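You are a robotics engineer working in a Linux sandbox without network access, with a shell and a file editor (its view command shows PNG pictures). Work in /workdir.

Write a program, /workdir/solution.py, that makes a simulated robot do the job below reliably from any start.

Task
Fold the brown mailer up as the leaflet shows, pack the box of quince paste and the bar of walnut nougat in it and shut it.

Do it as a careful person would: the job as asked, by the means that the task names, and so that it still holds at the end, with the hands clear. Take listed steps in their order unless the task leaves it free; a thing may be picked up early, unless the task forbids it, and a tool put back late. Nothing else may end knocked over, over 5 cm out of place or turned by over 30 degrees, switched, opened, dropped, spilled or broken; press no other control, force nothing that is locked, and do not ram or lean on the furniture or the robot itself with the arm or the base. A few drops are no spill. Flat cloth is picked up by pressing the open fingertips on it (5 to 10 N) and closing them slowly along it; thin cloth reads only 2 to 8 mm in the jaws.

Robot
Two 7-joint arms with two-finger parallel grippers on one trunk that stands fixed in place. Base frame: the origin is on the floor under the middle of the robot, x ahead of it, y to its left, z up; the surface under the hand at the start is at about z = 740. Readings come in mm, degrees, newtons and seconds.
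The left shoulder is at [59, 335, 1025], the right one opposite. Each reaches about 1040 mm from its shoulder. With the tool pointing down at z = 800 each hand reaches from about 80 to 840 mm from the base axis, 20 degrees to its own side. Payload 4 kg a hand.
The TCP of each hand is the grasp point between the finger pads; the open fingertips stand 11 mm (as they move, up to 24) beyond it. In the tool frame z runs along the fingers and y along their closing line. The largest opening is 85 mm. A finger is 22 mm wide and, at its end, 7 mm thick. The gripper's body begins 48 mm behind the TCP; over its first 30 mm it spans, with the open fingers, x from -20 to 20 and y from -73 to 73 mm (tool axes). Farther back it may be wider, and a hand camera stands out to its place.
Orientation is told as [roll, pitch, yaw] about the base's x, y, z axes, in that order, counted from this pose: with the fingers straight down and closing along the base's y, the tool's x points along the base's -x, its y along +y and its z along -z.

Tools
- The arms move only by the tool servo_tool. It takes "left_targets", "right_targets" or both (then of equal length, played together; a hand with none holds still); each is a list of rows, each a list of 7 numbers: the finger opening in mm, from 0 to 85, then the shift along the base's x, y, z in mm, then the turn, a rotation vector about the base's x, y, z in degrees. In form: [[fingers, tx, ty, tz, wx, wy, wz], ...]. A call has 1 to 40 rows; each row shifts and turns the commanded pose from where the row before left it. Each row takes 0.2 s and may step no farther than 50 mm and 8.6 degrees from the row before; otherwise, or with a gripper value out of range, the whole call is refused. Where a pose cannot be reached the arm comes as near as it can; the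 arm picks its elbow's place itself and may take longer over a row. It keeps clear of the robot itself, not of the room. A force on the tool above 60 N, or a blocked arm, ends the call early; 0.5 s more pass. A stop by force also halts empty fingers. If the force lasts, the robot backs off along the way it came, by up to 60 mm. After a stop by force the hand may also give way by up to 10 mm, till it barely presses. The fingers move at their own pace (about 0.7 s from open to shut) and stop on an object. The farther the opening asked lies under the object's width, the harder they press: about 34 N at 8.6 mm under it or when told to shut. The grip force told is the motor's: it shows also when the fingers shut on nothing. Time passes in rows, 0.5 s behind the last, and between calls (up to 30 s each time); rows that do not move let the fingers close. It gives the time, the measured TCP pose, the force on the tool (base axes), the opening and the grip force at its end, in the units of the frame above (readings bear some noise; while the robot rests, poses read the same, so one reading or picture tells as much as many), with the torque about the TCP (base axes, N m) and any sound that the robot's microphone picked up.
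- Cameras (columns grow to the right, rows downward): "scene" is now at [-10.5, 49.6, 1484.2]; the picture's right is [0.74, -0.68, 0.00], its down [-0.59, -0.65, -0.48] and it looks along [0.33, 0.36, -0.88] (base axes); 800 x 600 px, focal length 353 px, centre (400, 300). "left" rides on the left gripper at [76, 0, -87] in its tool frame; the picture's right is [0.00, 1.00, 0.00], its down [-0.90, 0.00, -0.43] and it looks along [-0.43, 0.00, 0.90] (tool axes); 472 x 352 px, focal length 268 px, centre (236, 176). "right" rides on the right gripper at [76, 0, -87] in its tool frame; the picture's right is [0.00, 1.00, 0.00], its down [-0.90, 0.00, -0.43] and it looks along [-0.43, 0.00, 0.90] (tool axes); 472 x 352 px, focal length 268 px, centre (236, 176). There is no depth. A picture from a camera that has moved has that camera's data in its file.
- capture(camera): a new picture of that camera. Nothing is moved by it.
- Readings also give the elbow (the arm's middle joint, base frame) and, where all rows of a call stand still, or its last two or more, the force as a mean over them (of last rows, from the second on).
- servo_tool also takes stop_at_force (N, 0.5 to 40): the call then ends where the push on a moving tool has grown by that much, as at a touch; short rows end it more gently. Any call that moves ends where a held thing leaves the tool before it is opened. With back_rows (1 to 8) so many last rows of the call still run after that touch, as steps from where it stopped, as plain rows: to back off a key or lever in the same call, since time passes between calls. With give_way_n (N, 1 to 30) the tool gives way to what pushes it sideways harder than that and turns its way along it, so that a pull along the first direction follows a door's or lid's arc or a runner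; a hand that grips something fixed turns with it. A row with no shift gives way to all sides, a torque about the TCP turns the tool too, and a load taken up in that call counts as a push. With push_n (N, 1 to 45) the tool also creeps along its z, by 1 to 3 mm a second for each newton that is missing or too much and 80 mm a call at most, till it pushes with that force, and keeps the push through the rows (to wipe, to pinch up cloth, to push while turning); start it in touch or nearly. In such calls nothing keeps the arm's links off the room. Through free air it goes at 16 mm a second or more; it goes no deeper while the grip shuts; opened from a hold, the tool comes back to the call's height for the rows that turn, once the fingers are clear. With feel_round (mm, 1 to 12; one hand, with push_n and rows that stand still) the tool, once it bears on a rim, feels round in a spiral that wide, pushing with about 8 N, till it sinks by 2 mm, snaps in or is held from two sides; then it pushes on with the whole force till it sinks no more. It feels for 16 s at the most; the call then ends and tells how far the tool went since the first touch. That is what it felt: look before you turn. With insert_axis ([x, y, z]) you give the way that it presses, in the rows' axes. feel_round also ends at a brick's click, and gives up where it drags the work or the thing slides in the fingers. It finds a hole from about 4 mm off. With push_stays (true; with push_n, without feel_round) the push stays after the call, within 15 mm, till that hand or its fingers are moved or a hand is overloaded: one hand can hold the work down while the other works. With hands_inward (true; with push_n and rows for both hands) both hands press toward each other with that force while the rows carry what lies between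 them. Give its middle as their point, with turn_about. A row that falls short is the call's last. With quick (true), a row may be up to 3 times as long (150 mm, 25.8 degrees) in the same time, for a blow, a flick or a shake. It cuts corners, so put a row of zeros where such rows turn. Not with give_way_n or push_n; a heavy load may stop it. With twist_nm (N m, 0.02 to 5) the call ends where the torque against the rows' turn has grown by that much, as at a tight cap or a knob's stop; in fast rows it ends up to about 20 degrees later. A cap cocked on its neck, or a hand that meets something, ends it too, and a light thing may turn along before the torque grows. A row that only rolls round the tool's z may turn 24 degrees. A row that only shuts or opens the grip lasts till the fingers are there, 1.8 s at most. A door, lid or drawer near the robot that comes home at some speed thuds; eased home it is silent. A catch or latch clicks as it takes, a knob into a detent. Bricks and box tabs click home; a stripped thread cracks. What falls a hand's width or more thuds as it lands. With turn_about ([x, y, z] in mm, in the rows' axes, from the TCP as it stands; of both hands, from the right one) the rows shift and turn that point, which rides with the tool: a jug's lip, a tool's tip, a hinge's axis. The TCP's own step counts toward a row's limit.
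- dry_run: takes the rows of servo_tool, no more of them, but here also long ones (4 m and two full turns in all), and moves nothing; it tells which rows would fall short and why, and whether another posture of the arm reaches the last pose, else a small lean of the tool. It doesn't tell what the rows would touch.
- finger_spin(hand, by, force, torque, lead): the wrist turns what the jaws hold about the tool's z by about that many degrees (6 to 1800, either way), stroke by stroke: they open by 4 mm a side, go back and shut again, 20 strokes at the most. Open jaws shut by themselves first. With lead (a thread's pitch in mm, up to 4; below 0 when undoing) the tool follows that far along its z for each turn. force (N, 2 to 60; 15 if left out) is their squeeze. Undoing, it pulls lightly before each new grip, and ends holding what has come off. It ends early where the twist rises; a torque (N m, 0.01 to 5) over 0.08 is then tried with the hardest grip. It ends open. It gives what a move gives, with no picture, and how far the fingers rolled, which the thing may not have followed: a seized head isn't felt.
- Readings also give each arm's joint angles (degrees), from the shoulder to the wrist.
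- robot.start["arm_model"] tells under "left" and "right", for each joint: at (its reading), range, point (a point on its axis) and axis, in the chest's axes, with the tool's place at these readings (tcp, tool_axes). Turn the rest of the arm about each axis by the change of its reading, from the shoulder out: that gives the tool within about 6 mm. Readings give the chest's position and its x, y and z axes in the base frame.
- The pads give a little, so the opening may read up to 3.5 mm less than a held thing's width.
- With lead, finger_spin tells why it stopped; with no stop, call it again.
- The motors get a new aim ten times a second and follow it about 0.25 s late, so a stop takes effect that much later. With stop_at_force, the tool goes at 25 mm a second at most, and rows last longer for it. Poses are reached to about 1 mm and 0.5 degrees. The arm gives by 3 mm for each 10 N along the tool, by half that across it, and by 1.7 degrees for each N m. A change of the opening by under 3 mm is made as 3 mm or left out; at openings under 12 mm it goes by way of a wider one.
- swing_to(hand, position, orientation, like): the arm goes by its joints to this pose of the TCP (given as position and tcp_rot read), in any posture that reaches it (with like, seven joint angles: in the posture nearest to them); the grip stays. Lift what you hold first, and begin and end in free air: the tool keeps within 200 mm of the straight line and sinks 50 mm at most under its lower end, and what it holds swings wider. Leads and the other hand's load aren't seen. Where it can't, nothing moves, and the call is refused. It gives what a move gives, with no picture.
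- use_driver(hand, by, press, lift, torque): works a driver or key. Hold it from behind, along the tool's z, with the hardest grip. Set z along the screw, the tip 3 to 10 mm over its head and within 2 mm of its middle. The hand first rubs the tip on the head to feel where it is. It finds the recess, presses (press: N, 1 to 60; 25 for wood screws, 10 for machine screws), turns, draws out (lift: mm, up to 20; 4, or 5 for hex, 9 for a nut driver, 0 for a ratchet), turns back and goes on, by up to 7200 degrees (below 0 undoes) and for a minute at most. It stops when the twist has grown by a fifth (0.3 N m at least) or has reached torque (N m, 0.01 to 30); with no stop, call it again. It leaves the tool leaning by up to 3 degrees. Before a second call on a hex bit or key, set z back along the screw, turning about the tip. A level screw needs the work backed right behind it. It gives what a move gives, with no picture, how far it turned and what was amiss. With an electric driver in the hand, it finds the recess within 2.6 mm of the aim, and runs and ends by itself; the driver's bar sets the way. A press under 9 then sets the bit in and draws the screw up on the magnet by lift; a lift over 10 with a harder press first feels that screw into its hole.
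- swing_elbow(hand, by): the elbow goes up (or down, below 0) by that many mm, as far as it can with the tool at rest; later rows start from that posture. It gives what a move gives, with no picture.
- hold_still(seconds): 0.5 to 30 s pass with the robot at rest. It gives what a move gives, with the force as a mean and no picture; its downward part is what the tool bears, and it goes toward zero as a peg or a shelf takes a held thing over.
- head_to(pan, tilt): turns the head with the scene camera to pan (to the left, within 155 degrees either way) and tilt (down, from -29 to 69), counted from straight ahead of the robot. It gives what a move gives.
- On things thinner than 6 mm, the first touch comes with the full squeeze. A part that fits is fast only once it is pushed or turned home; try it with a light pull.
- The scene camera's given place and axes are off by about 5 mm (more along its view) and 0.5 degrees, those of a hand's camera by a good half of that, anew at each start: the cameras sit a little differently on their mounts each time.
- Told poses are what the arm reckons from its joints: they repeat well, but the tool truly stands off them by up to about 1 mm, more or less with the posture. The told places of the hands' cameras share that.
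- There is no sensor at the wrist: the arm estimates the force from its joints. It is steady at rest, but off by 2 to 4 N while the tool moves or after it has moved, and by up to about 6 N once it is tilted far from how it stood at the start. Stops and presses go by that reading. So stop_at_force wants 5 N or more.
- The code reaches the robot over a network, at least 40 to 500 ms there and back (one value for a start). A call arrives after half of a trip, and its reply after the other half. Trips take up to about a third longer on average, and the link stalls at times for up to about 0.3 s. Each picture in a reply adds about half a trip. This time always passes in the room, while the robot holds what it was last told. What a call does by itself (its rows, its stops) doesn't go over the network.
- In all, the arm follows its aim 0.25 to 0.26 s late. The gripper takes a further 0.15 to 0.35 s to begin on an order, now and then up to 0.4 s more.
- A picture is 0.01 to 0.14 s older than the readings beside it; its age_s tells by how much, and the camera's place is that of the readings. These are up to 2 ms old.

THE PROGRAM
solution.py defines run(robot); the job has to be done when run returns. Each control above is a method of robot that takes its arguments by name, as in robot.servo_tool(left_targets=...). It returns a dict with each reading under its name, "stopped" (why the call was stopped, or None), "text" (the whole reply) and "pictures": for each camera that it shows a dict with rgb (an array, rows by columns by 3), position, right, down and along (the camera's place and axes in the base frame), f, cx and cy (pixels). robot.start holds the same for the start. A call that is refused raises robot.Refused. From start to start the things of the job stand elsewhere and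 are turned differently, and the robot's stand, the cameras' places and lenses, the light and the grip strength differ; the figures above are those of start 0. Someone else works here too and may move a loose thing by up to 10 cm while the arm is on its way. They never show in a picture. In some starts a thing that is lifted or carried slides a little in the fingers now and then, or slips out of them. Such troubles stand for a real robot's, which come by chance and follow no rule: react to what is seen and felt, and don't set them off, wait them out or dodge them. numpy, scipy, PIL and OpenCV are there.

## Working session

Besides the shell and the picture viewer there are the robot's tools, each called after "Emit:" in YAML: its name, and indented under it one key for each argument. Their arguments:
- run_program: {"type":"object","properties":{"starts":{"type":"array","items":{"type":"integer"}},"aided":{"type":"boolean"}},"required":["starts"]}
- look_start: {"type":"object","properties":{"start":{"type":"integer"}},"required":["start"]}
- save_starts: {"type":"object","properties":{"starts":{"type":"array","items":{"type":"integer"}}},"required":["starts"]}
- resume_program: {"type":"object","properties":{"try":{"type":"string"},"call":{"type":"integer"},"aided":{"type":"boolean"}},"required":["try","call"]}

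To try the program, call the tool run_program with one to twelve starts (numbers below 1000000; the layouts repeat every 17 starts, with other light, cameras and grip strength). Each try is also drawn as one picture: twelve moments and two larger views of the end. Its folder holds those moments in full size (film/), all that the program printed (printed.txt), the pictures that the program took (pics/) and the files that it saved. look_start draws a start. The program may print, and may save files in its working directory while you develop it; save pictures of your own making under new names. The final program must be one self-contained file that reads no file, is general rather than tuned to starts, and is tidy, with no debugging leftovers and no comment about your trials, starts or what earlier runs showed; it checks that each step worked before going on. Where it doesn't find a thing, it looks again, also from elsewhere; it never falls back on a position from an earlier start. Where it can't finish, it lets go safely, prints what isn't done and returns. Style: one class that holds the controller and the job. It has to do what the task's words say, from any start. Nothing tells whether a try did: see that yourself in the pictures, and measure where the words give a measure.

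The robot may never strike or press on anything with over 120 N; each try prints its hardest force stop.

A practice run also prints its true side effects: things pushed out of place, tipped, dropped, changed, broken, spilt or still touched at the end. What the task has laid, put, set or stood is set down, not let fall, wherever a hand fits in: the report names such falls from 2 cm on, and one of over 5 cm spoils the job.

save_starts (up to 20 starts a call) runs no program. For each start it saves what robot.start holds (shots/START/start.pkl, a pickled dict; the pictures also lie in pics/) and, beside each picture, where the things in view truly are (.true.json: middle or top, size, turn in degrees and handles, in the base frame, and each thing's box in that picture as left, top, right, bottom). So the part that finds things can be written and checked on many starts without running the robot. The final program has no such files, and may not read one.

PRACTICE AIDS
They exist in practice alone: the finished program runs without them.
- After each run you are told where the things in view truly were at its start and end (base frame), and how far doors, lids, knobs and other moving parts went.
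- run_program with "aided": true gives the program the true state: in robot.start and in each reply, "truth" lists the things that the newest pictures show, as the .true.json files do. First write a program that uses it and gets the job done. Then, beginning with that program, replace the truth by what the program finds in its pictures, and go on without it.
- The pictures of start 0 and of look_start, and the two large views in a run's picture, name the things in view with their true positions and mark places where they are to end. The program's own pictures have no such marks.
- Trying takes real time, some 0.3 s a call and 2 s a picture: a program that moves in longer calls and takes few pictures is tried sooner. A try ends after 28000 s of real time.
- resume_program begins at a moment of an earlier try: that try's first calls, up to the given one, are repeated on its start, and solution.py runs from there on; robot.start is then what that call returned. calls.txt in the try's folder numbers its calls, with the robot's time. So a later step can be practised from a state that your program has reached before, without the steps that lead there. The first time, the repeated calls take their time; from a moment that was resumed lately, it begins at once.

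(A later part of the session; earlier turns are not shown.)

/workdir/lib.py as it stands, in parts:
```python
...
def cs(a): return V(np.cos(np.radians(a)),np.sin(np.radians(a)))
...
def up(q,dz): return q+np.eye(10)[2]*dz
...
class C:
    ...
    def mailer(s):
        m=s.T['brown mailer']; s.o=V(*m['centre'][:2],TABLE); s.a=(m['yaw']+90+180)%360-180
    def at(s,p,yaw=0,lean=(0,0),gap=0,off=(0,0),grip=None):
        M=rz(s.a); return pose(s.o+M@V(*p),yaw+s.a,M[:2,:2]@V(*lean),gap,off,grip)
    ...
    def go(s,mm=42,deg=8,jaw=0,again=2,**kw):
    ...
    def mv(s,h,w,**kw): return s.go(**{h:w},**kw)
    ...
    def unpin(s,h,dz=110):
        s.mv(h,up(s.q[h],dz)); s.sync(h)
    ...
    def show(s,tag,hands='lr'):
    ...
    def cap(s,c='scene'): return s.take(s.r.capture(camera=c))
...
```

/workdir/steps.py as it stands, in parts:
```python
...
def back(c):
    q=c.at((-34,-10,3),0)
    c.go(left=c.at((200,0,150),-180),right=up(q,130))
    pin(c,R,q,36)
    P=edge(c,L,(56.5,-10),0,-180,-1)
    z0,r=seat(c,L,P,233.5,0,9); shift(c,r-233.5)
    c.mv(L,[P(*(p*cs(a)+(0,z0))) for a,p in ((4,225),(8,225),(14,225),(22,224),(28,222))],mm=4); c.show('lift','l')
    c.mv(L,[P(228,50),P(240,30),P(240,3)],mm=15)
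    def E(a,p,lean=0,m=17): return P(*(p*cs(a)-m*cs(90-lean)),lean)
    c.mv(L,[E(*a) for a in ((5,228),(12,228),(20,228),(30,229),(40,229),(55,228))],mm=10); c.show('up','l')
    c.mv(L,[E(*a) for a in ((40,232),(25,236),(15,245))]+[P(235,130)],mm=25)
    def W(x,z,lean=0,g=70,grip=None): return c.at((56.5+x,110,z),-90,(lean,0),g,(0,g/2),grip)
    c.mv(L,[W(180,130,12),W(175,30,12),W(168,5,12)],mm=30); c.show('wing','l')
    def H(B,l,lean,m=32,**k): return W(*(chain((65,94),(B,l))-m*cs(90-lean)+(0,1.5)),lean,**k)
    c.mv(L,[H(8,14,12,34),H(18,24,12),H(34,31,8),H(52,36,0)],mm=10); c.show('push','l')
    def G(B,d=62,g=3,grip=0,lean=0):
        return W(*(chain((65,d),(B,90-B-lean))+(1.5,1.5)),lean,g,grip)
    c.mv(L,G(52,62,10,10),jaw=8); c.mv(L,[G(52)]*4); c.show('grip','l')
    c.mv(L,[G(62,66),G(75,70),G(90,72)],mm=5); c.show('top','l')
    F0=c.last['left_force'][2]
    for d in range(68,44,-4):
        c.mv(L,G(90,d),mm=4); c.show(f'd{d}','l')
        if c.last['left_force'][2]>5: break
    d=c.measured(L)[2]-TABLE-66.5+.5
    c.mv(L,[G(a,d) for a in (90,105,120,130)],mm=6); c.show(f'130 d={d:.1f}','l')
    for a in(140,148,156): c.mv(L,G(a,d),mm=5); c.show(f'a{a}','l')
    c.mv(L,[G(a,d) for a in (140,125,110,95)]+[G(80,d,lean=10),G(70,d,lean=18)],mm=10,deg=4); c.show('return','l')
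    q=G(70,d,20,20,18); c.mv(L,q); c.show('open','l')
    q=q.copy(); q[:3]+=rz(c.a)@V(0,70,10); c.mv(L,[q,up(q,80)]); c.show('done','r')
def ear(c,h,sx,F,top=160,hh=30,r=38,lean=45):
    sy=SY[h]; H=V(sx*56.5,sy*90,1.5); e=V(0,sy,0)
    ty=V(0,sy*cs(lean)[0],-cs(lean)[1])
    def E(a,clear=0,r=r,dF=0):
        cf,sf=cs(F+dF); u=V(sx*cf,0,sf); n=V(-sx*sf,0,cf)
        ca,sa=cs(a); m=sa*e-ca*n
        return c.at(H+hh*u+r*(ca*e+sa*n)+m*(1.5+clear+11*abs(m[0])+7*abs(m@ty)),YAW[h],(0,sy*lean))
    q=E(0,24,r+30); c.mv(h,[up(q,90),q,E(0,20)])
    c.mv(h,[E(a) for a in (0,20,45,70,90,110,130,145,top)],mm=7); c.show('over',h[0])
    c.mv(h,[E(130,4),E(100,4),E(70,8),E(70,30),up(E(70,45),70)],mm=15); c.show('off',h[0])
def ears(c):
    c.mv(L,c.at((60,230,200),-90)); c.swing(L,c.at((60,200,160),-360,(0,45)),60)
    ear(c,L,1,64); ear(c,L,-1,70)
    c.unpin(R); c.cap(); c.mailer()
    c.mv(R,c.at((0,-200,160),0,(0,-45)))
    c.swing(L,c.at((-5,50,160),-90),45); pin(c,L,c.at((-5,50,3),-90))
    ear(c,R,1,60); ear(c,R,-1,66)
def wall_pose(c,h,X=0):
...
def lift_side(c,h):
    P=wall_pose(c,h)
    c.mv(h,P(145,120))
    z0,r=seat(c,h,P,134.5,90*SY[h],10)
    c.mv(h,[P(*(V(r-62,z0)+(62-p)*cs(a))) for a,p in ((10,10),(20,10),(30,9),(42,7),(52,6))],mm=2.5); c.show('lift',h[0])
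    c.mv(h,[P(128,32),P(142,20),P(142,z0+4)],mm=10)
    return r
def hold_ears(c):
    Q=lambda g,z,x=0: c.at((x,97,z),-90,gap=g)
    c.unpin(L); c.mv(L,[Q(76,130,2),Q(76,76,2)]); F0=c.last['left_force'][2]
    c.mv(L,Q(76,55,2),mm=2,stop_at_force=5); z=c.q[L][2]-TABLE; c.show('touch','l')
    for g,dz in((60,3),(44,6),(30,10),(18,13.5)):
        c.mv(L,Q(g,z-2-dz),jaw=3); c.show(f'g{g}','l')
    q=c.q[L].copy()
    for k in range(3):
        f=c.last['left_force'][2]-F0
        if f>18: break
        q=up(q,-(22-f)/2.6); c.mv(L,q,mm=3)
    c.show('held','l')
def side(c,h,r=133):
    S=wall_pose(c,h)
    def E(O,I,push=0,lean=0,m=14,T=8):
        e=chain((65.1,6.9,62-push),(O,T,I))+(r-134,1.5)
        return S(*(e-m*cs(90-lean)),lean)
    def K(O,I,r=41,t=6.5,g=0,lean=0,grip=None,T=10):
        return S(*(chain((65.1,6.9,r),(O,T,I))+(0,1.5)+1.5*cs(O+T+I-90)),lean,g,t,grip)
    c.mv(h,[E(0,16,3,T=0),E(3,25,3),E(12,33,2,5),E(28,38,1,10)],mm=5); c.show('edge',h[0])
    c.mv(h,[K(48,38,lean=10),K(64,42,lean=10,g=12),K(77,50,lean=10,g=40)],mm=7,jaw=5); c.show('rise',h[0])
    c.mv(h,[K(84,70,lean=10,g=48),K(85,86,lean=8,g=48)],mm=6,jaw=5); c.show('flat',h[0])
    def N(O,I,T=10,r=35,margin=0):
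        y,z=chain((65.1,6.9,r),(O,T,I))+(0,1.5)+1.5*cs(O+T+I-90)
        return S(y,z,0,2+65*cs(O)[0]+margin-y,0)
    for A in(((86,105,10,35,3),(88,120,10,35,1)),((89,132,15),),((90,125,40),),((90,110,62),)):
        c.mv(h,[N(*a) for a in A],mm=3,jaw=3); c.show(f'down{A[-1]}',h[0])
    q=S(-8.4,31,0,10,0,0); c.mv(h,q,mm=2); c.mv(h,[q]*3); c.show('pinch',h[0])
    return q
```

Emit:
resume_program:
  try: "019_start0"
  call: 60
  aided: true

```text
start 0: the program ran to its end; ended at 200 s after 44 calls; force stops 0; side effects: gift tray was pushed out of place; gift is still touched; picture: runs/039_start0/film.png
truly, at the start (base frame, mm): brown mailer middle [446.0, 617.0, 741.0], turned -103.0 degrees; box of quince paste middle [530.0, 228.0, 753.0], turned 169.0 degrees; brown mailer inside top [450.0, 616.0, 743.0], turned -103.0 degrees; bar of walnut nougat middle [407.0, 239.0, 753.0], turned 180.0 degrees; brown mailer back wall middle [533.0, 596.0, 741.0], turned to -0.0 degrees (shut 90.0, open 0.0); brown mailer right back ear middle [505.0, 485.0, 741.0], turned to 0.0 degrees (shut 90.0, open 0.0); brown mailer right outer wall middle [417.0, 494.0, 741.0], turned to -0.0 degrees (shut 90.0, open 0.0); brown mailer lid middle [618.0, 577.0, 741.0], turned to -0.0 degrees (shut 90.0, open 0.0); brown mailer right wall top middle [409.0, 459.0, 741.0], turned to 0.0 degrees (shut 90.0, open 0.0); brown mailer right lid wing middle [594.0, 473.0, 741.0], turned to 0.0 degrees (shut 90.0, open 0.0); brown mailer front wall middle [360.0, 637.0, 741.0], turned to 0.0 degrees (shut 90.0, open 0.0); brown mailer left back ear middle [558.0, 709.0, 741.0], turned to 0.0 degrees (shut 90.0, open 0.0); brown mailer right front ear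 middle [335.0, 525.0, 741.0], turned to -0.0 degrees (shut 90.0, open 0.0); brown mailer right inner wall middle [401.0, 425.0, 741.0], turned to 0.0 degrees (shut 90.0, open 0.0); brown mailer left outer wall middle [475.0, 739.0, 741.0], turned to -0.0 degrees (shut 90.0, open 0.0); brown mailer left lid wing middle [642.0, 680.0, 741.0], turned to 0.0 degrees (shut 90.0, open 0.0)
truly, at the end (base frame, mm): brown mailer middle [390.0, 249.0, 741.0], turned -90.0 degrees; box of quince paste middle [780.0, 204.0, 753.0], turned -96.0 degrees; bar of walnut nougat middle [780.0, 79.0, 753.0], turned -85.0 degrees; brown mailer front wall middle [328.0, 249.0, 773.0], turned to 81.4 degrees (shut 90.0, open 0.0); brown mailer back wall middle [460.0, 250.0, 771.0], turned to 65.2 degrees (shut 90.0, open 0.0); brown mailer right front ear middle [320.0, 136.0, 771.0], turned to -21.4 degrees (shut 90.0, open 0.0); brown mailer right outer wall middle [390.0, 123.0, 742.0], turned to 0.1 degrees (shut 90.0, open 0.0); brown mailer left front ear middle [319.0, 362.0, 771.0], turned to -21.4 degrees (shut 90.0, open 0.0); brown mailer left outer wall middle [389.0, 375.0, 742.0], turned to 0.2 degrees (shut 90.0, open 0.0); brown mailer right back ear middle [460.0, 135.0, 770.0], turned to 0.0 degrees (shut 90.0, open 0.0); brown mailer left lid wing middle [505.0, 356.0, 845.0], turned to 1.4 degrees (shut 90.0, open 0.0); brown mailer right wall top middle [390.0, 88.0, 742.0], turned to -0.0 degrees (shut 90.0, open 0.0); brown mailer left back ear middle [459.0, 365.0, 770.0], turned to 0.1 degrees (shut 90.0, open 0.0); brown mailer lid middle [506.0, 250.0, 845.0], turned to -11.5 degrees (shut 90.0, open 0.0); brown mailer left wall top middle [389.0, 411.0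, 742.0], turned to -0.0 degrees (shut 90.0, open 0.0); brown mailer right inner wall middle [391.0, 52.0, 742.0], turned to -0.0 degrees (shut 90.0, open 0.0)
truly, parts that move: brown mailer back wall turns from 90 (shut) to 0 (open) degrees: -0 at the start, -0 to 131.3 on the way, 65.2 at the end; brown mailer right back ear turns from 90 (shut) to 0 (open) degrees: 0 at the start, 0 to 0.1 on the way, 0 at the end; brown mailer right outer wall turns from 90 (shut) to 0 (open) degrees: -0 at the start, -0 to 1 on the way, 0.1 at the end; brown mailer lid turns from 90 (shut) to 0 (open) degrees: -0 at the start, -41.2 to 42.6 on the way, -11.5 at the end; brown mailer right wall top turns from 90 (shut) to 0 (open) degrees: 0 at the start, 0 to 0 on the way, -0 at the end; brown mailer right lid wing turns from 90 (shut) to 0 (open) degrees: 0 at the start, 0 to 0 on the way, 0 at the end; brown mailer front wall turns from 90 (shut) to 0 (open) degrees: 0 at the start, 0 to 150.1 on the way, 81.4 at the end; brown mailer left back ear turns from 90 (shut) to 0 (open) degrees: 0 at the start, 0 to 0.1 on the way, 0.1 at the end
 0, 1] y0 t0 F=150 lfe=-37 rfe=-37
[16] done | r(-101.5,-30.5,120.1) F(-1.7,1.0,-0.6) g0.0/27.6 | m[1, 0, 2] y0 t0 F=82 lfe=-22 rfe=-22
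[20] pin moved [0.5 1.1] | r(-34.1,-9.9,1.9) F(-6.2,-11.9,34.6) g0.0/23.8 | m[-1, -1, 1] y0 t0 F=82 lfe=-22 rfe=-22
[23] seat z0=-0.1 edge=232.3 lag=7.8 | l(288.8,-8.4,0.6) F(15.7,0.1,1.5) g0.0/23.6 | m[-2, 1, 1] y0 t0 F=82 lfe=-22 rfe=-22
[24] lift | l(256.8,-8.1,106.9) F(6.3,1.5,1.5) g0.0/23.9 | m[0, 1, 1] y0 t0 B=6 F=82 lfe=-22 L=28 rfe=-22 T=8
[26] up | l(188.9,-9.3,170.3) F(1.5,1.2,-0.6) g0.0/24.3 | m[0, 1, 1] y0 t0 B=27 F=82 lfe=-22 L=36 rfe=-22 T=5
[28] wing | l(226.1,111.2,4.8) F(0.2,0.4,0.6) g70.4/0.1 | m[0, 2, 1] y0 t0 B=5 F=82 lfe=-22 L=13 rfe=-22 T=1
[29] push | l(101.9,111.1,115.0) F(3.3,1.7,0.6) g70.7/1.7 | m[0, 2, 1] y0 t0 B=46 F=82 lfe=-22 lW=5 L=43 rfe=-22 T=1
[31] grip | l(99.8,111.6,115.1) F(1.0,-0.1,2.1) g2.7/28.8 | m[0, 2, 1] y0 t0 B=50 F=82 lfe=-22 lW=0 L=39 rfe=-22 T=1
[32] top | l(61.3,112.2,139.5) F(4.4,2.4,-9.5) g3.1/28.5 | m[0, 2, 6] y0 t5 B=81 F=82 lfe=-22 lW=1 lO=1 L=6 rfe=-22 rO=1 T=1
[33] d68 | l(61.6,112.2,136.0) F(4.3,3.1,-9.2) g3.1/28.8 | m[0, 2, 5] y0 t3 B=82 F=81 lfe=-21 lW=1 lO=1 L=6 rfe=-21 rO=1 T=1
[34] d64 | l(61.6,112.5,132.3) F(3.3,3.3,-5.9) g3.1/29.0 | m[0, 2, 3] y0 t1 B=84 F=81 lfe=-21 lW=1 lO=1 L=6 rfe=-21 rO=1 T=1
[35] d60 | l(61.6,112.4,130.0) F(3.5,4.1,-3.5) g3.1/29.1 | m[0, 2, 2] y0 t0 B=85 F=81 lfe=-21 lW=1 lO=1 L=6 rfe=-21 rO=1 T=1
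[36] d56 | l(62.7,112.5,129.6) F(3.6,4.4,5.1) g3.1/28.7 | m[0, 2, 1] y0 t0 B=84 F=81 lfe=-21 lW=1 lO=1 L=7 rfe=-21 rO=1 T=1
[37] 130 d=63.6 | l(23.7,112.7,122.0) F(6.2,4.0,4.2) g3.1/29.3 | m[0, 3, 1] y0 t0 B=119 F=81 lfe=-21 lW=1 lO=1 L=-26 rfe=-21 rO=1 T=1
[38] a140 | l(19.6,112.6,119.5) F(12.8,6.5,16.8) g3.1/28.4 | m[0, 3, 1] y0 t0 B=123 F=81 lfe=-21 lW=2 lO=1 L=-31 rfe=-21 rO=1 T=1
[39] a148 | l(17.1,112.8,117.4) F(13.9,7.1,29.2) g3.1/28.7 | m[0, 3, 1] y0 t0 B=126 F=81 lfe=-21 lW=2 lO=0 L=-35 rfe=-21 rO=0 T=1
[40] a156 | l(14.1,112.9,113.9) F(16.3,8.0,40.0) g3.7/29.0 | m[0, 3, 1] y0 t0 B=131 F=81 lfe=-21 lW=2 L=-41 rfe=-21 T=1
[41] return | l(101.0,111.2,123.2) F(-3.7,0.4,-6.6) g2.7/28.7 | m[2, 2, 2] y-1 t0 B=72 F=81 lfe=-21 lW=1 L=-2 rfe=-21 T=1
[42] open | l(101.9,110.9,124.0) F(1.2,0.4,-0.1) g20.1/0.1 | m[2, 2, 1] y-1 t0 B=77 F=81 lfe=-21 lW=1 L=-10 rfe=-21 T=1
[43] done | r(-31.0,-5.5,2.3) F(-4.5,-7.6,34.3) g0.0/23.5 | m[2, 2, 1] y-1 t0 B=65 F=81 lfe=-21 lW=1 L=-12 rfe=-21
[44] end | m[2, 2, 1] y-1 t0 B=65 F=81 lfe=-21 lW=1 L=-12 rfe=-21
```

```bash
cd /workdir; ./last | head -12; ls runs/039*/film
```

```text
[4] pin moved [-0.2  0.1] | l(42.1,-29.9,2.3) F(1.0,3.8,37.4) g0.0/24.0 | m[0, 0, 1] y0 t0 
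[8] seat z0=-0.3 edge=64.9 lag=11.4 | r(-121.4,-29.9,-0.4) F(-14.3,-3.2,5.7) g0.0/24.2 | m[0, 0, 1] y0 t0 
[9] lift | r(-106.6,-29.8,41.3) F(-11.9,-0.1,2.0) g0.0/24.0 | m[1, 0, 1] y0 t0 F=40
[12] over | r(-20.5,-29.5,33.6) F(-6.0,-1.6,9.1) g0.0/23.7 | m[1, 0, 1] y0 t0 F=139 lfe=-7 rfe=-7
[13] over157 | r(-17.4,-29.6,29.8) F(-7.2,-2.6,13.7) g0.0/23.5 | m[1, 0, 1] y0 t0 F=144 lfe=-20 rfe=-20
[14] over167 | r(-14.6,-29.7,25.9) F(-7.7,-4.6,17.3) g0.0/23.9 | m[1, 0, 1] y0 t0 F=150 lfe=-37 rfe=-37
[16] done | r(-101.5,-30.5,120.1) F(-1.7,1.0,-0.6) g0.0/27.6 | m[1, 0, 2] y0 t0 F=82 lfe=-22 rfe=-22
[20] pin moved [0.5 1.1] | r(-34.1,-9.9,1.9) F(-6.2,-11.9,34.6) g0.0/23.8 | m[-1, -1, 1] y0 t0 F=82 lfe=-22 rfe=-22
[23] seat z0=-0.1 edge=232.3 lag=7.8 | l(288.8,-8.4,0.6) F(15.7,0.1,1.5) g0.0/23.6 | m[-2, 1, 1] y0 t0 F=82 lfe=-22 rfe=-22
[24] lift | l(256.8,-8.1,106.9) F(6.3,1.5,1.5) g0.0/23.9 | m[0, 1, 1] y0 t0 B=6 F=82 lfe=-22 L=28 rfe=-22 T=8
[26] up | l(188.9,-9.3,170.3) F(1.5,1.2,-0.6) g0.0/24.3 | m[0, 1, 1] y0 t0 B=27 F=82 lfe=-22 L=36 rfe=-22 T=5
[28] wing | l(226.1,111.2,4.8) F(0.2,0.4,0.6) g70.4/0.1 | m[0, 2, 1] y0 t0 B=5 F=82 lfe=-22 L=13 rfe=-22 T=1
00_92s.png
01_92s.png
02_105s.png
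03_115s.png
04_122s.png
05_138s.png
06_147s.png
07_167s.png
08_176s.png
09_185s.png
10_200s.png
11_200s.png
```

View /workdir/runs/039_start0/film.png

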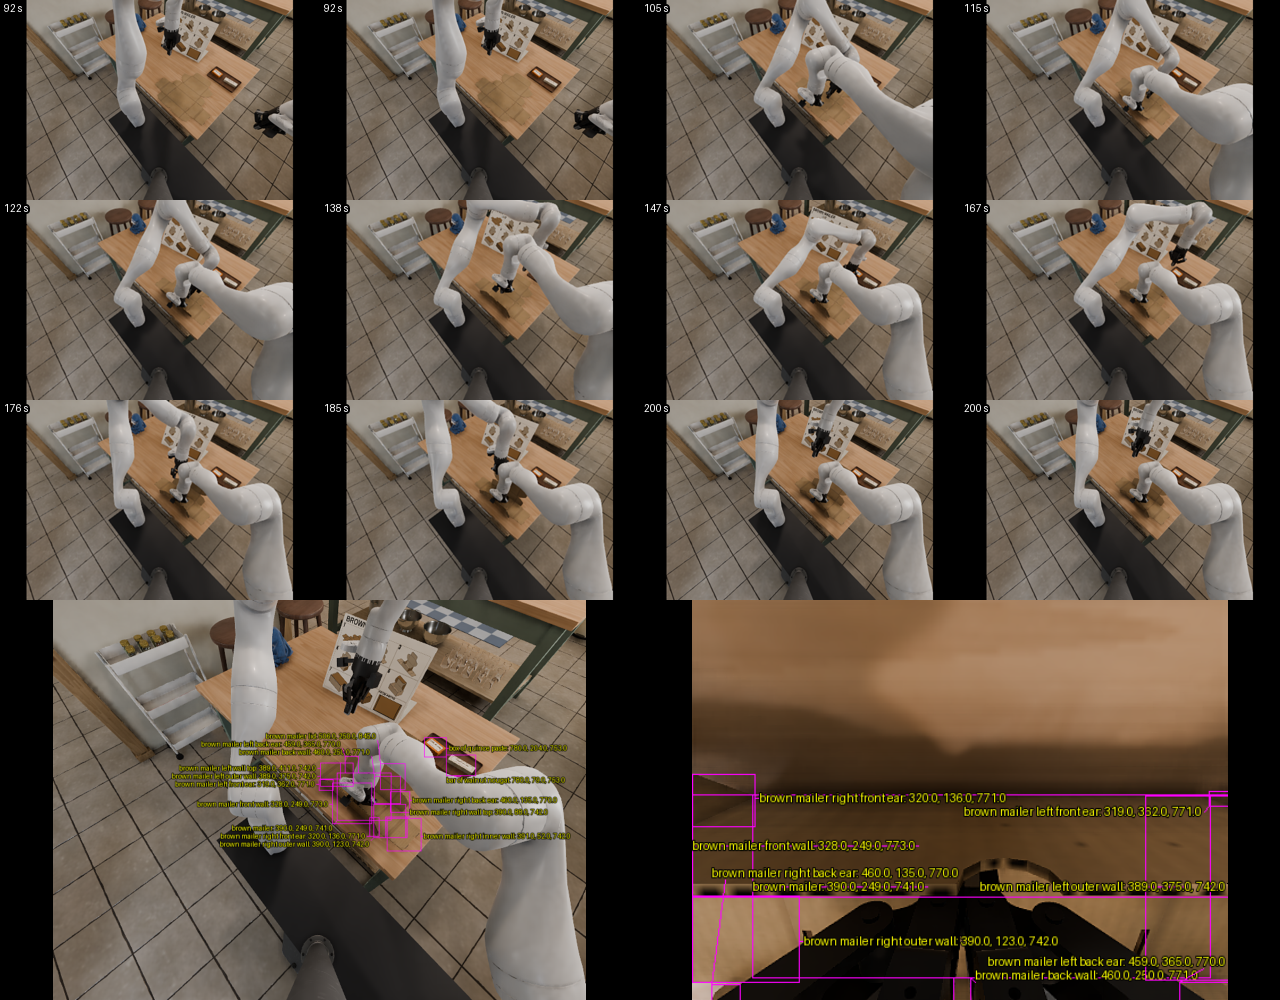

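```bash
cd /workdir; python3 - <<'E'
s=open('steps.py').read()
s=s.replace("q=c.at((-34,-10,3),0)\n    c.go(left=c.at((200,0,150),-180)","q=c.at((-22,-10,5),0,(-12,0))\n    c.go(left=c.at((200,0,150),-180)")
s=s.replace("c.mv(L,[G(62,66),G(75,70),G(90,72)],mm=5)","c.mv(L,[G(62,65),G(75,68),G(90,69)],mm=5)").replace("range(68,44,-4)","range(62,40,-5)")
s=s.replace("""    c.mv(L,[G(a,d) for a in (90,105,120,130)],mm=6); c.show(f'130 d={d:.1f}','l')
    for a in(140,148,156): c.mv(L,G(a,d),mm=5); c.show(f'a{a}','l')
    c.mv(L,[G(a,d) for a in (140,125,110,95)]+[G(80,d,lean=10),G(70,d,lean=18)],mm=10,deg=4); c.show('return','l')
    q=G(70,d,20,20,18); c.mv(L,q); c.show('open','l')""","""    c.mv(L,[G(a,d) for a in (90,105,120,130,140)],mm=6); c.show(f'140 d={d:.1f}','l')
    for a in(150,160): c.mv(L,G(a,d),mm=5); c.show(f'a{a}','l')
    c.mv(L,[G(a,d) for a in (140,125,110,95)]+[G(80,d,lean=8)],mm=10,deg=4); c.show('return','l')
    q=G(80,d,20,20,8); c.mv(L,q); c.show('open','l')""")
s=s.replace("""    q=E(0,24,r+30); c.mv(h,[up(q,90),q,E(0,20)])
    c.mv(h,[E(a) for a in (0,20,45,70,90,110,130,145,top)],mm=7)""","""    q=E(-20,24,r+30); c.mv(h,[up(q,90),q,E(-20,20)])
    c.mv(h,[E(a) for a in (-20,0,20,45,70,90,110,130,145,top)],mm=7)""")
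s=s.replace("ear(c,L,1,64); ear(c,L,-1,70)","ear(c,L,1,72); ear(c,L,-1,78)").replace("ear(c,R,1,60); ear(c,R,-1,66)","ear(c,R,1,70); ear(c,R,-1,76)")
open('steps.py','w').write(s)
E
cat > ex/h2.py <<'E'
def job(robot):
    c=C(robot); c.mailer(); c.a=0; c.q[L][3]=-90
    back(c); print('calls',c.n-1); c.cap(); c.mailer(); ears(c); c.cap(); c.show('end','')
E
./mk h2; sed -n '74,78p' runs/039*/calls.txt
```

```text
74 128.7 s servo_tool
75 133.2 s servo_tool
76 134.5 s servo_tool
77 138.4 s servo_tool
78 140.1 s servo_tool
```

Emit:
resume_program:
  try: "039_start0"
  call: 76
  aided: true

```text
start 0: the program ran to its end; ended at 262 s after 47 calls; force stops 0; side effects: gift tray was pushed out of place; gift is still touched; picture: runs/040_start0/film.png
truly, at the start (base frame, mm): brown mailer middle [446.0, 617.0, 741.0], turned -103.0 degrees; box of quince paste middle [530.0, 228.0, 753.0], turned 169.0 degrees; brown mailer inside top [450.0, 616.0, 743.0], turned -103.0 degrees; bar of walnut nougat middle [407.0, 239.0, 753.0], turned 180.0 degrees; brown mailer back wall middle [533.0, 596.0, 741.0], turned to -0.0 degrees (shut 90.0, open 0.0); brown mailer right back ear middle [505.0, 485.0, 741.0], turned to 0.0 degrees (shut 90.0, open 0.0); brown mailer right outer wall middle [417.0, 494.0, 741.0], turned to -0.0 degrees (shut 90.0, open 0.0); brown mailer lid middle [618.0, 577.0, 741.0], turned to -0.0 degrees (shut 90.0, open 0.0); brown mailer right wall top middle [409.0, 459.0, 741.0], turned to 0.0 degrees (shut 90.0, open 0.0); brown mailer right lid wing middle [594.0, 473.0, 741.0], turned to 0.0 degrees (shut 90.0, open 0.0); brown mailer front wall middle [360.0, 637.0, 741.0], turned to 0.0 degrees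 (shut 90.0, open 0.0); brown mailer left back ear middle [558.0, 709.0, 741.0], turned to 0.0 degrees (shut 90.0, open 0.0); brown mailer right front ear middle [335.0, 525.0, 741.0], turned to -0.0 degrees (shut 90.0, open 0.0); brown mailer right inner wall middle [401.0, 425.0, 741.0], turned to 0.0 degrees (shut 90.0, open 0.0); brown mailer left outer wall middle [475.0, 739.0, 741.0], turned to -0.0 degrees (shut 90.0, open 0.0); brown mailer left lid wing middle [642.0, 680.0, 741.0], turned to 0.0 degrees (shut 90.0, open 0.0)
truly, at the end (base frame, mm): brown mailer middle [395.0, 250.0, 741.0], turned -90.0 degrees; box of quince paste middle [780.0, 204.0, 753.0], turned -96.0 degrees; brown mailer inside top [399.0, 250.0, 743.0], turned -90.0 degrees; bar of walnut nougat middle [780.0, 80.0, 753.0], turned -85.0 degrees; brown mailer left front ear middle [350.0, 344.0, 780.0], turned to 81.4 degrees (shut 90.0, open 0.0); brown mailer left back ear middle [445.0, 347.0, 781.0], turned to 75.7 degrees (shut 90.0, open 0.0); brown mailer left outer wall middle [394.0, 376.0, 742.0], turned to 0.0 degrees (shut 90.0, open 0.0); brown mailer front wall middle [327.0, 250.0, 771.0], turned to 68.1 degrees (shut 90.0, open 0.0); brown mailer back wall middle [467.0, 251.0, 770.0], turned to 61.3 degrees (shut 90.0, open 0.0); brown mailer right front ear middle [351.0, 156.0, 780.0], turned to 80.5 degrees (shut 90.0, open 0.0); brown mailer left wall top middle [394.0, 412.0, 742.0], turned to -0.0 degrees (shut 90.0, open 0.0); brown mailer right wall top middle [396.0, 89.0, 742.0], turned to -0.0 degrees (shut 90.0, open 0.0); brown mailer right inner wall middle [396.0, 53.0, 742.0], turned to -0.0 degrees (shut 90.0, open 0.0); brown mailer right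 outer wall middle [396.0, 124.0, 742.0], turned to 0.0 degrees (shut 90.0, open 0.0); brown mailer left inner wall middle [394.0, 448.0, 742.0], turned to 0.0 degrees (shut 90.0, open 0.0); brown mailer right back ear middle [446.0, 154.0, 780.0], turned to 75.4 degrees (shut 90.0, open 0.0)
truly, parts that move: brown mailer back wall turns from 90 (shut) to 0 (open) degrees: -0 at the start, -0 to 143.7 on the way, 61.3 at the end; brown mailer right back ear turns from 90 (shut) to 0 (open) degrees: 0 at the start, -18 to 147.9 on the way, 75.4 at the end; brown mailer right outer wall turns from 90 (shut) to 0 (open) degrees: -0 at the start, -0 to 0.5 on the way, 0 at the end; brown mailer lid turns from 90 (shut) to 0 (open) degrees: -0 at the start, -54.6 to 43.8 on the way, -19 at the end; brown mailer right wall top turns from 90 (shut) to 0 (open) degrees: 0 at the start, 0 to 0 on the way, -0 at the end; brown mailer right lid wing turns from 90 (shut) to 0 (open) degrees: 0 at the start, -1.2 to 0 on the way, -1.2 at the end; brown mailer front wall turns from 90 (shut) to 0 (open) degrees: 0 at the start, 0 to 150.1 on the way, 68.1 at the end; brown mailer left back ear turns from 90 (shut) to 0 (open) degrees: 0 at the start, -18 to 148.2 on the way, 75.7 at the end
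 lfe=-22 lW=4 L=44 rfe=-22 T=1
[15] grip | l(99.3,109.9,115.0) F(0.8,1.6,0.3) g2.7/28.4 | m[0, 1, 1] y1 t0 B=49 F=81 lfe=-22 L=40 rfe=-22 T=1
[16] top | l(61.0,109.6,136.3) F(4.7,0.3,-6.7) g3.1/28.1 | m[0, 1, 4] y1 t3 B=82 F=81 lfe=-21 lW=1 lO=0 L=7 rfe=-22 rO=0 T=1
[17] d62 | l(61.0,109.7,130.5) F(4.0,1.6,-2.7) g3.1/29.2 | m[1, 1, 1] y1 t0 B=85 F=81 lfe=-21 lW=1 lO=0 L=7 rfe=-21 rO=0 T=1
[18] d57 | l(63.3,109.9,130.2) F(3.5,1.1,6.7) g3.1/29.3 | m[1, 1, 1] y1 t0 B=83 F=81 lfe=-21 lW=1 lO=0 L=8 rfe=-21 rO=0 T=1
[19] 140 d=64.2 | l(12.4,109.3,114.3) F(1.5,-0.3,7.6) g3.1/28.6 | m[1, 1, 1] y1 t0 B=132 F=81 lfe=-21 lW=1 L=-41 rfe=-21 T=1
[20] a150 | l(9.0,109.1,110.0) F(4.7,2.4,20.5) g3.1/28.8 | m[1, 1, 1] y1 t0 B=137 F=81 lbe=-4 lfe=-21 lW=1 L=-47 rbe=-4 rfe=-21 T=1
[21] a160 | l(5.7,109.3,104.5) F(8.6,0.9,30.6) g3.1/29.5 | m[1, 1, 1] y1 t0 B=144 F=81 lbe=-18 lfe=-21 lW=1 L=-55 rbe=-18 rfe=-21 T=1
[22] return | l(79.4,109.5,129.5) F(-2.2,0.3,-4.2) g2.7/28.6 | m[3, 2, 1] y0 t0 B=82 F=81 lbe=-6 lfe=-21 lW=1 L=-2 rbe=-6 rfe=-21 T=1
[23] open | l(80.1,109.9,128.9) F(1.3,1.1,0.0) g20.1/0.2 | m[3, 2, 1] y0 t0 B=88 F=81 lbe=-6 lfe=-21 lW=1 L=-11 rbe=-6 rfe=-21 T=1
[24] done | r(-17.1,-5.9,4.3) F(-5.4,-5.2,33.8) g0.0/23.9 | m[3, 2, 1] y0 t0 B=72 F=81 lbe=-6 lfe=-21 lW=2 L=-15 rbe=-6 rfe=-21
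calls 24
[29] over | l(42.7,58.6,36.6) F(-1.2,2.4,1.2) g0.0/27.1 | m[1, -1, 1] y-1 t0 B=63 F=81 lbe=148 lfe=-21 lW=1 L=-16 rbe=-6 rfe=-21
[30] off | l(49.8,155.3,104.4) F(-0.7,0.1,0.6) g0.0/27.2 | m[1, -1, 1] y-1 t0 B=63 F=81 lbe=76 lfe=-21 lW=1 L=-16 rbe=-6 rfe=-21
[32] over | l(-38.1,58.8,34.4) F(0.5,0.6,0.9) g0.0/27.1 | m[1, -1, 1] y-1 t0 B=63 F=75 lbe=76 lfe=159 lW=1 L=-16 rbe=-6 rfe=-21
[33] off | l(-46.0,155.3,103.3) F(-1.6,0.9,2.1) g0.0/27.3 | m[1, -1, 1] y-1 t0 B=63 F=75 lbe=76 lfe=82 lW=1 L=-16 rbe=-6 rfe=-21
[40] pin moved [0.3 0.2] | l(-5.0,49.9,2.2) F(-4.1,2.0,34.1) g0.0/23.6 | m[0, 0, 1] y0 t0 B=63 F=75 lbe=76 lfe=82 lW=1 L=-16 rfe=-21
[42] over | r(44.3,-57.8,38.1) F(-3.2,-3.3,0.0) g0.0/27.2 | m[2, 1, 1] y1 t0 B=62 F=75 lbe=76 lfe=81 L=-19 rbe=148 rfe=-21 rW=-1
[43] off | r(51.1,-154.3,104.9) F(0.4,-1.5,0.3) g0.0/27.5 | m[2, 1, 1] y1 t0 B=61 F=75 lbe=76 lfe=81 rbe=75 rW=-1
[45] over | r(-38.5,-58.1,35.9) F(1.6,-1.8,0.3) g0.0/27.7 | m[2, 1, 1] y1 t0 B=61 F=70 lbe=76 lfe=81 rbe=75 rfe=156
[46] off | r(-46.7,-153.9,104.5) F(-0.1,-0.8,-0.3) g0.0/27.0 | m[2, 1, 1] y1 t0 B=61 F=68 lbe=76 lfe=81 rbe=75 rfe=80
[47] end | m[2, 1, 1] y1 t0 B=61 F=68 lbe=76 lfe=81 rbe=75 rfe=80
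```

```bash
cd /workdir; cat > ex/h3.py <<'E'
def job(robot):
    c=C(robot); c.mailer(); c.a=0
    r=lift_side(c,R); print('calls',c.n-1)
    q=side(c,R,r); c.cap(R)
    q=c.at((0,-89.7,32),0,gap=30); c.mv(R,q); c.show('open','r'); c.mv(R,up(q,110)); c.cap(R); c.cap(); c.show('end','rj')
E
./mk h3; tail -3 runs/040*/calls.txt
```

```text
121 257.6 s servo_tool
122 261.1 s servo_tool
123 261.3 s capture
```

Emit:
resume_program:
  try: "040_start0"
  call: 123
  aided: true

```text
start 0: the program ran to its end; ended at 302 s after 21 calls; force stops 0; side effects: gift tray was pushed out of place; gift is still touched; picture: runs/041_start0/film.png
truly, at the start (base frame, mm): brown mailer middle [446.0, 617.0, 741.0], turned -103.0 degrees; box of quince paste middle [530.0, 228.0, 753.0], turned 169.0 degrees; brown mailer inside top [450.0, 616.0, 743.0], turned -103.0 degrees; bar of walnut nougat middle [407.0, 239.0, 753.0], turned 180.0 degrees; brown mailer back wall middle [533.0, 596.0, 741.0], turned to -0.0 degrees (shut 90.0, open 0.0); brown mailer right back ear middle [505.0, 485.0, 741.0], turned to 0.0 degrees (shut 90.0, open 0.0); brown mailer right outer wall middle [417.0, 494.0, 741.0], turned to -0.0 degrees (shut 90.0, open 0.0); brown mailer lid middle [618.0, 577.0, 741.0], turned to -0.0 degrees (shut 90.0, open 0.0); brown mailer right wall top middle [409.0, 459.0, 741.0], turned to 0.0 degrees (shut 90.0, open 0.0); brown mailer right lid wing middle [594.0, 473.0, 741.0], turned to 0.0 degrees (shut 90.0, open 0.0); brown mailer front wall middle [360.0, 637.0, 741.0], turned to 0.0 degrees (shut 90.0, open 0.0); brown mailer left back ear middle [558.0, 709.0, 741.0], turned to 0.0 degrees (shut 90.0, open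 0.0); brown mailer right front ear middle [335.0, 525.0, 741.0], turned to -0.0 degrees (shut 90.0, open 0.0); brown mailer right inner wall middle [401.0, 425.0, 741.0], turned to 0.0 degrees (shut 90.0, open 0.0); brown mailer left outer wall middle [475.0, 739.0, 741.0], turned to -0.0 degrees (shut 90.0, open 0.0); brown mailer left lid wing middle [642.0, 680.0, 741.0], turned to 0.0 degrees (shut 90.0, open 0.0)
truly, at the end (base frame, mm): brown mailer middle [395.0, 250.0, 741.0], turned -90.0 degrees; box of quince paste middle [780.0, 204.0, 753.0], turned -96.0 degrees; brown mailer inside top [399.0, 250.0, 743.0], turned -90.0 degrees; bar of walnut nougat middle [780.0, 80.0, 753.0], turned -85.0 degrees; brown mailer left front ear middle [350.0, 344.0, 779.0], turned to 81.4 degrees (shut 90.0, open 0.0); brown mailer left outer wall middle [395.0, 376.0, 742.0], turned to 0.0 degrees (shut 90.0, open 0.0); brown mailer front wall middle [327.0, 250.0, 772.0], turned to 69.1 degrees (shut 90.0, open 0.0); brown mailer right inner wall middle [396.0, 132.0, 823.0], turned to 67.3 degrees (shut 90.0, open 0.0); brown mailer back wall middle [467.0, 251.0, 770.0], turned to 61.8 degrees (shut 90.0, open 0.0); brown mailer left wall top middle [395.0, 412.0, 742.0], turned to -0.0 degrees (shut 90.0, open 0.0); brown mailer right front ear middle [352.0, 156.0, 779.0], turned to 80.5 degrees (shut 90.0, open 0.0); brown mailer right back ear middle [446.0, 154.0, 780.0], turned to 75.4 degrees (shut 90.0, open 0.0); brown mailer right outer wall middle [396.0, 136.0, 767.0], turned to 50.7 degrees (shut 90.0, open 0.0); brown mailer right lid wing middle [524.0, 145.0, 836.0], turned to -1.2 degrees (shut 90.0, open 0.0); brown mailer left inner wall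 middle [394.0, 447.0, 742.0], turned to -0.0 degrees (shut 90.0, open 0.0); brown mailer lid middle [523.0, 251.0, 836.0], turned to -19.0 degrees (shut 90.0, open 0.0)
truly, parts that move: brown mailer back wall turns from 90 (shut) to 0 (open) degrees: -0 at the start, -0 to 143.7 on the way, 61.8 at the end; brown mailer right back ear turns from 90 (shut) to 0 (open) degrees: 0 at the start, -18 to 147.9 on the way, 75.4 at the end; brown mailer right outer wall turns from 90 (shut) to 0 (open) degrees: -0 at the start, -0 to 95.7 on the way, 50.7 at the end; brown mailer lid turns from 90 (shut) to 0 (open) degrees: -0 at the start, -54.6 to 43.8 on the way, -19 at the end; brown mailer right wall top turns from 90 (shut) to 0 (open) degrees: 0 at the start, 0 to 23.1 on the way, 9.5 at the end; brown mailer right lid wing turns from 90 (shut) to 0 (open) degrees: 0 at the start, -1.2 to 0 on the way, -1.2 at the end; brown mailer front wall turns from 90 (shut) to 0 (open) degrees: 0 at the start, 0 to 81.6 on the way, 69.1 at the end; brown mailer left back ear turns from 90 (shut) to 0 (open) degrees: 0 at the start, -18 to 148.2 on the way, 75.6 at the end
[4] seat z0=-0.5 edge=133.3 lag=8.8 | r(0.6,-226.5,-0.3) F(-1.5,-10.7,9.3) g0.0/27.0 | m[0, 0, 1] y0 t0 B=61 F=68 lbe=76 lfe=81 rbe=75 rfe=80
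[5] lift | r(0.5,-205.4,46.2) F(-2.0,-11.5,9.0) g0.0/27.5 | m[0, 0, 1] y0 t0 B=61 F=68 lbe=76 lfe=81 rbe=75 rfe=80 rI=38 rT=9
calls 6
[7] edge | r(0.2,-169.7,81.1) F(-0.6,-0.3,0.5) g0.0/27.4 | m[0, 0, 1] y0 t0 B=61 F=68 lbe=76 lfe=81 rbe=75 rfe=80 rI=38 rO=30 rT=12
[8] rise | r(0.1,-79.2,101.4) F(-0.2,0.6,2.0) g40.8/0.0 | m[0, 0, 1] y0 t0 B=61 F=68 lbe=76 lfe=81 rbe=87 rfe=87 rI=32 rW=-1 rO=85 rT=8
[9] flat | r(-0.2,-56.2,76.5) F(-2.0,0.9,3.3) g49.0/0.8 | m[0, 0, 1] y0 t0 B=61 F=68 lbe=76 lfe=81 rbe=101 rfe=105 rI=60 rW=-1 rO=96 rT=18
[10] down(88, 120, 10, 35, 1) | r(-0.1,-62.0,59.8) F(-2.2,-0.3,8.8) g33.3/1.2 | m[0, 0, 1] y0 t0 B=61 F=68 lbe=76 lfe=81 rbe=100 rfe=103 rI=100 rW=-1 rO=95 rT=16
[11] down(89, 132, 15) | r(0.1,-68.9,53.6) F(-2.8,-2.3,12.2) g28.6/8.7 | m[0, 0, 1] y0 t0 B=61 F=68 lbe=76 lfe=81 rbe=90 rfe=90 rI=117 rW=-1 rO=90 rT=17
[12] down(90, 125, 40) | r(0.3,-75.0,54.3) F(-5.9,-6.9,24.1) g21.8/11.6 | m[0, 0, 1] y0 t0 B=62 F=69 lbe=76 lfe=81 rbe=91 rfe=91 rI=114 rW=-1 rO=90 rT=23
[13] down(90, 110, 62) | r(0.3,-76.4,54.2) F(-6.0,-5.5,27.8) g21.1/19.7 | m[0, 0, 1] y0 t0 B=62 F=69 lbe=76 lfe=81 rbe=91 rfe=91 rI=113 rW=-1 rO=90 rT=23
[15] pinch | r(0.3,-78.7,54.2) F(-7.5,-5.8,34.6) g21.1/32.6 | m[0, 0, 1] y0 t0 B=62 F=69 lbe=76 lfe=81 rbe=90 rfe=90 rI=116 rW=-1 rO=90 rT=21
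[17] open | r(0.8,-79.5,46.9) F(-3.6,5.2,18.4) g32.0/5.3 | m[0, 0, 1] y0 t0 B=62 F=69 lfe=81 rbe=90 rfe=89 rI=115 rW=-1 rO=90 rT=21
(left the tool)
[21] end | r(-0.3,-90.0,142.0) F(-1.0,1.6,-1.5) g29.9/0.0 | m[0, 0, 1] y0 t0 B=62 F=69 lfe=81 L=-19 rbe=75 rfe=80 rI=67 rW=-1 rO=51 J[45, 47, -22, 64, 16, 72, 114]sw17
```

```bash
cd /workdir; python3 - <<'E'
s=open('steps.py').read()
a=s.index('def hold_ears'); b=s.index('def side(')
s=s[:a]+'''def hold_ears(c):
    def Q(a,dz=0):
        x,z=47.5*cs(a)+48*cs(a+90)+(56.5,1.5)
        return c.at((0,97,z+dz),-90,gap=2*x-7)
    c.unpin(L); c.mv(L,[Q(62,70),Q(62,8)])
    for a in(62,70,78,85,90):
        c.mv(L,Q(a,-.5),jaw=4,mm=3); c.show(f'a{a}','l')
    c.mv(L,[c.q[L]]*5,push_n=22,push_stays=True)
    c.show('held','l')
'''+s[b:]
open('steps.py','w').write(s)
E
cat > ex/h4.py <<'E'
def job(robot):
    c=C(robot); c.mailer(); c.a=0; r=133.3
    hold_ears(c); print('calls',c.n-1)
    q=side(c,R,r); c.cap(R)
    q=c.at((0,-89.7,32),0,gap=30); c.mv(R,q); c.show('open','r'); c.mv(R,up(q,110)); c.cap(R); c.cap(L); c.cap(); c.show('end','rj')
E
./mk h4
```

```text
(no output)
```

Emit:
resume_program:
  try: "041_start0"
  call: 129
  aided: true

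```text
start 0: the program ran to its end; ended at 340 s after 23 calls; force stops 0; side effects: gift tray was pushed out of place; gift left front ear is still touched; gift left back ear is still touched; picture: runs/042_start0/film.png
truly, at the start (base frame, mm): brown mailer middle [446.0, 617.0, 741.0], turned -103.0 degrees; box of quince paste middle [530.0, 228.0, 753.0], turned 169.0 degrees; brown mailer inside top [450.0, 616.0, 743.0], turned -103.0 degrees; bar of walnut nougat middle [407.0, 239.0, 753.0], turned 180.0 degrees; brown mailer back wall middle [533.0, 596.0, 741.0], turned to -0.0 degrees (shut 90.0, open 0.0); brown mailer right back ear middle [505.0, 485.0, 741.0], turned to 0.0 degrees (shut 90.0, open 0.0); brown mailer right outer wall middle [417.0, 494.0, 741.0], turned to -0.0 degrees (shut 90.0, open 0.0); brown mailer lid middle [618.0, 577.0, 741.0], turned to -0.0 degrees (shut 90.0, open 0.0); brown mailer right wall top middle [409.0, 459.0, 741.0], turned to 0.0 degrees (shut 90.0, open 0.0); brown mailer right lid wing middle [594.0, 473.0, 741.0], turned to 0.0 degrees (shut 90.0, open 0.0); brown mailer front wall middle [360.0, 637.0, 741.0], turned to 0.0 degrees (shut 90.0, open 0.0); brown mailer left back ear middle [558.0, 709.0, 741.0], turned to 0.0 degrees (shut 90.0, open 0.0); brown mailer right front ear middle [335.0, 525.0, 741.0], turned to -0.0 degrees (shut 90.0, open 0.0); brown mailer right inner wall middle [401.0, 425.0, 741.0], turned to 0.0 degrees (shut 90.0, open 0.0); brown mailer left outer wall middle [475.0, 739.0, 741.0], turned to -0.0 degrees (shut 90.0, open 0.0); brown mailer left lid wing middle [642.0, 680.0, 741.0], turned to 0.0 degrees (shut 90.0, open 0.0)
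truly, at the end (base frame, mm): brown mailer middle [395.0, 252.0, 746.0], turned -90.0 degrees; box of quince paste middle [780.0, 204.0, 753.0], turned -96.0 degrees; brown mailer inside top [399.0, 252.0, 747.0], turned -90.0 degrees; bar of walnut nougat middle [780.0, 80.0, 753.0], turned -85.0 degrees; brown mailer left back ear middle [426.0, 349.0, 772.0], turned to 77.7 degrees (shut 90.0, open 0.0); brown mailer left front ear middle [364.0, 346.0, 772.0], turned to 84.4 degrees (shut 90.0, open 0.0); brown mailer left outer wall middle [395.0, 378.0, 742.0], turned to 2.7 degrees (shut 90.0, open 0.0); brown mailer right lid wing middle [467.0, 152.0, 868.0], turned to -1.2 degrees (shut 90.0, open 0.0); brown mailer left lid wing middle [466.0, 364.0, 858.0], turned to 1.2 degrees (shut 90.0, open 0.0); brown mailer left wall top middle [395.0, 414.0, 742.0], turned to 0.0 degrees (shut 90.0, open 0.0); brown mailer back wall middle [450.0, 254.0, 778.0], turned to 91.4 degrees (shut 90.0, open 0.0); brown mailer front wall middle [339.0, 254.0, 778.0], turned to 91.8 degrees (shut 90.0, open 0.0); brown mailer left inner wall middle [395.0, 449.0, 742.0], turned to 0.0 degrees (shut 90.0, open 0.0); brown mailer lid middle [466.0, 258.0, 863.0], turned to -18.8 degrees (shut 90.0, open 0.0); brown mailer right back ear middle [426.0, 158.0, 781.0], turned to 75.6 degrees (shut 90.0, open 0.0); brown mailer right front ear middle [364.0, 160.0, 781.0], turned to 80.6 degrees (shut 90.0, open 0.0)
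truly, parts that move: brown mailer back wall turns from 90 (shut) to 0 (open) degrees: -0 at the start, -0 to 92.5 on the way, 91.4 at the end; brown mailer right back ear turns from 90 (shut) to 0 (open) degrees: 0 at the start, 0 to 86.5 on the way, 75.6 at the end; brown mailer right outer wall turns from 90 (shut) to 0 (open) degrees: -0 at the start, -0.7 to 6.3 on the way, -0.7 at the end; brown mailer lid turns from 90 (shut) to 0 (open) degrees: -0 at the start, -19 to -0 on the way, -18.8 at the end; brown mailer right wall top turns from 90 (shut) to 0 (open) degrees: 0 at the start, -0.9 to 13.7 on the way, -0.9 at the end; brown mailer right lid wing turns from 90 (shut) to 0 (open) degrees: 0 at the start, -1.2 to 0 on the way, -1.2 at the end; brown mailer front wall turns from 90 (shut) to 0 (open) degrees: 0 at the start, 0 to 92.5 on the way, 91.8 at the end; brown mailer left back ear turns from 90 (shut) to 0 (open) degrees: 0 at the start, 0 to 80.3 on the way, 77.7 at the end
[3] a62 | l(0.2,96.8,66.6) F(-1.1,1.1,3.7) g66.3/0.4 | m[0, 0, 2] y0 t0 B=61 F=68 lbe=76 lfe=81 lW=1 rfe=80 rI=15
[4] a70 | l(0.0,97.0,63.1) F(0.0,1.8,4.3) g48.3/0.0 | m[0, 0, 1] y0 t0 B=70 F=73 lbe=75 lfe=81 lW=1 L=-19 rI=15
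[5] a78 | l(0.2,96.9,59.4) F(0.3,0.7,3.7) g31.6/0.1 | m[0, 0, 1] y0 t0 B=77 F=78 lbe=75 lfe=82 lW=1 L=-19 rI=15
[6] a85 | l(0.7,96.8,54.8) F(0.3,2.0,5.7) g18.0/0.0 | m[0, 0, 1] y0 t0 B=83 F=83 lbe=75 lfe=82 lW=1 L=-19 rI=15
[7] a90 | l(0.3,96.8,50.5) F(-0.7,0.8,5.9) g9.9/0.1 | m[0, 0, 1] y0 t0 B=88 F=87 lbe=74 lfe=81 lW=1 L=-19 rI=15
[8] held | l(2.2,97.3,45.0) F(-0.1,2.9,22.2) g11.6/0.1 | m[0, 0, 2] y0 t0 B=92 F=92 lbe=74 lfe=81 lW=1 L=-19 rI=15
calls 8
[9] edge | r(-0.0,-169.5,80.9) F(-1.1,-1.3,-0.1) g0.0/26.9 | m[0, 3, 10] y0 t5 B=91 F=92 lbe=79 lfe=85 lW=1 lO=5 rbe=76 rfe=81 rI=60 rO=6 rT=14
[10] rise | r(0.3,-78.3,100.8) F(-1.0,-0.1,-0.3) g39.4/0.1 | m[0, 3, 9] y0 t4 B=91 lbe=80 lfe=86 lW=1 lO=5 rbe=76 rfe=81 rI=40 rW=-1 rO=-1 rT=-1
[11] flat | r(-0.1,-56.9,74.0) F(-0.8,-0.6,-1.8) g47.9/0.0 | m[0, 3, 9] y0 t4 B=91 lbe=80 lfe=86 lW=1 lO=5 rbe=76 rfe=81 rI=40 rW=-1 rO=-1 rT=-1
[12] down(88, 120, 10, 35, 1) | r(0.3,-65.6,52.6) F(-0.7,-2.3,-0.4) g32.3/0.5 | m[0, 3, 9] y0 t4 B=91 F=92 lbe=80 lfe=86 lW=1 lO=5 rbe=76 rfe=81 rW=-1 rO=-1 rT=-1
[13] down(89, 132, 15) | r(-0.2,-71.4,44.7) F(-1.2,-2.1,-0.3) g24.5/0.4 | m[0, 3, 8] y0 t4 F=92 lbe=80 lfe=86 lW=1 lO=4 rbe=79 rfe=81 rI=40 rW=-1 rO=-1 rT=-1
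[14] down(90, 125, 40) | r(0.6,-78.1,38.9) F(-0.8,-1.9,-1.2) g16.3/0.5 | m[0, 3, 8] y0 t4 B=91 lbe=80 lfe=86 lW=1 lO=4 rbe=81 rfe=81 rI=40 rW=-1 rO=-1 rT=-1
[15] down(90, 110, 62) | r(0.1,-80.1,35.2) F(-0.2,-1.0,-1.3) g13.3/0.0 | m[0, 3, 8] y0 t4 F=92 lbe=80 lfe=86 lW=1 lO=4 rbe=82 rfe=82 rI=40 rW=-1 rO=-1 rT=-1
[17] pinch | r(-0.7,-84.4,28.5) F(1.0,0.6,-1.4) g4.1/30.0 | m[0, 2, 5] y0 t2 F=92 lbe=79 lfe=85 lW=1 lO=2 rbe=86 rfe=86 rI=40 rW=-1 rO=-1 rT=-1
[19] open | r(0.1,-89.0,31.9) F(-1.3,-1.3,-0.9) g29.9/0.0 | m[0, 2, 6] y0 t3 B=91 lbe=78 lfe=84 lW=1 lO=3 rbe=76 rfe=81 rI=40 rW=-1 rO=-1 rT=-1
[23] end | r(0.0,-89.6,143.3) F(-1.3,2.0,-0.9) g29.9/0.0 | m[0, 2, 6] y0 t3 B=91 F=92 lbe=78 lfe=84 lW=1 lO=3 L=-19 rbe=76 rfe=81 rW=-1 J[45, 47, -23, 64, 17, 71, 114]sw18
```

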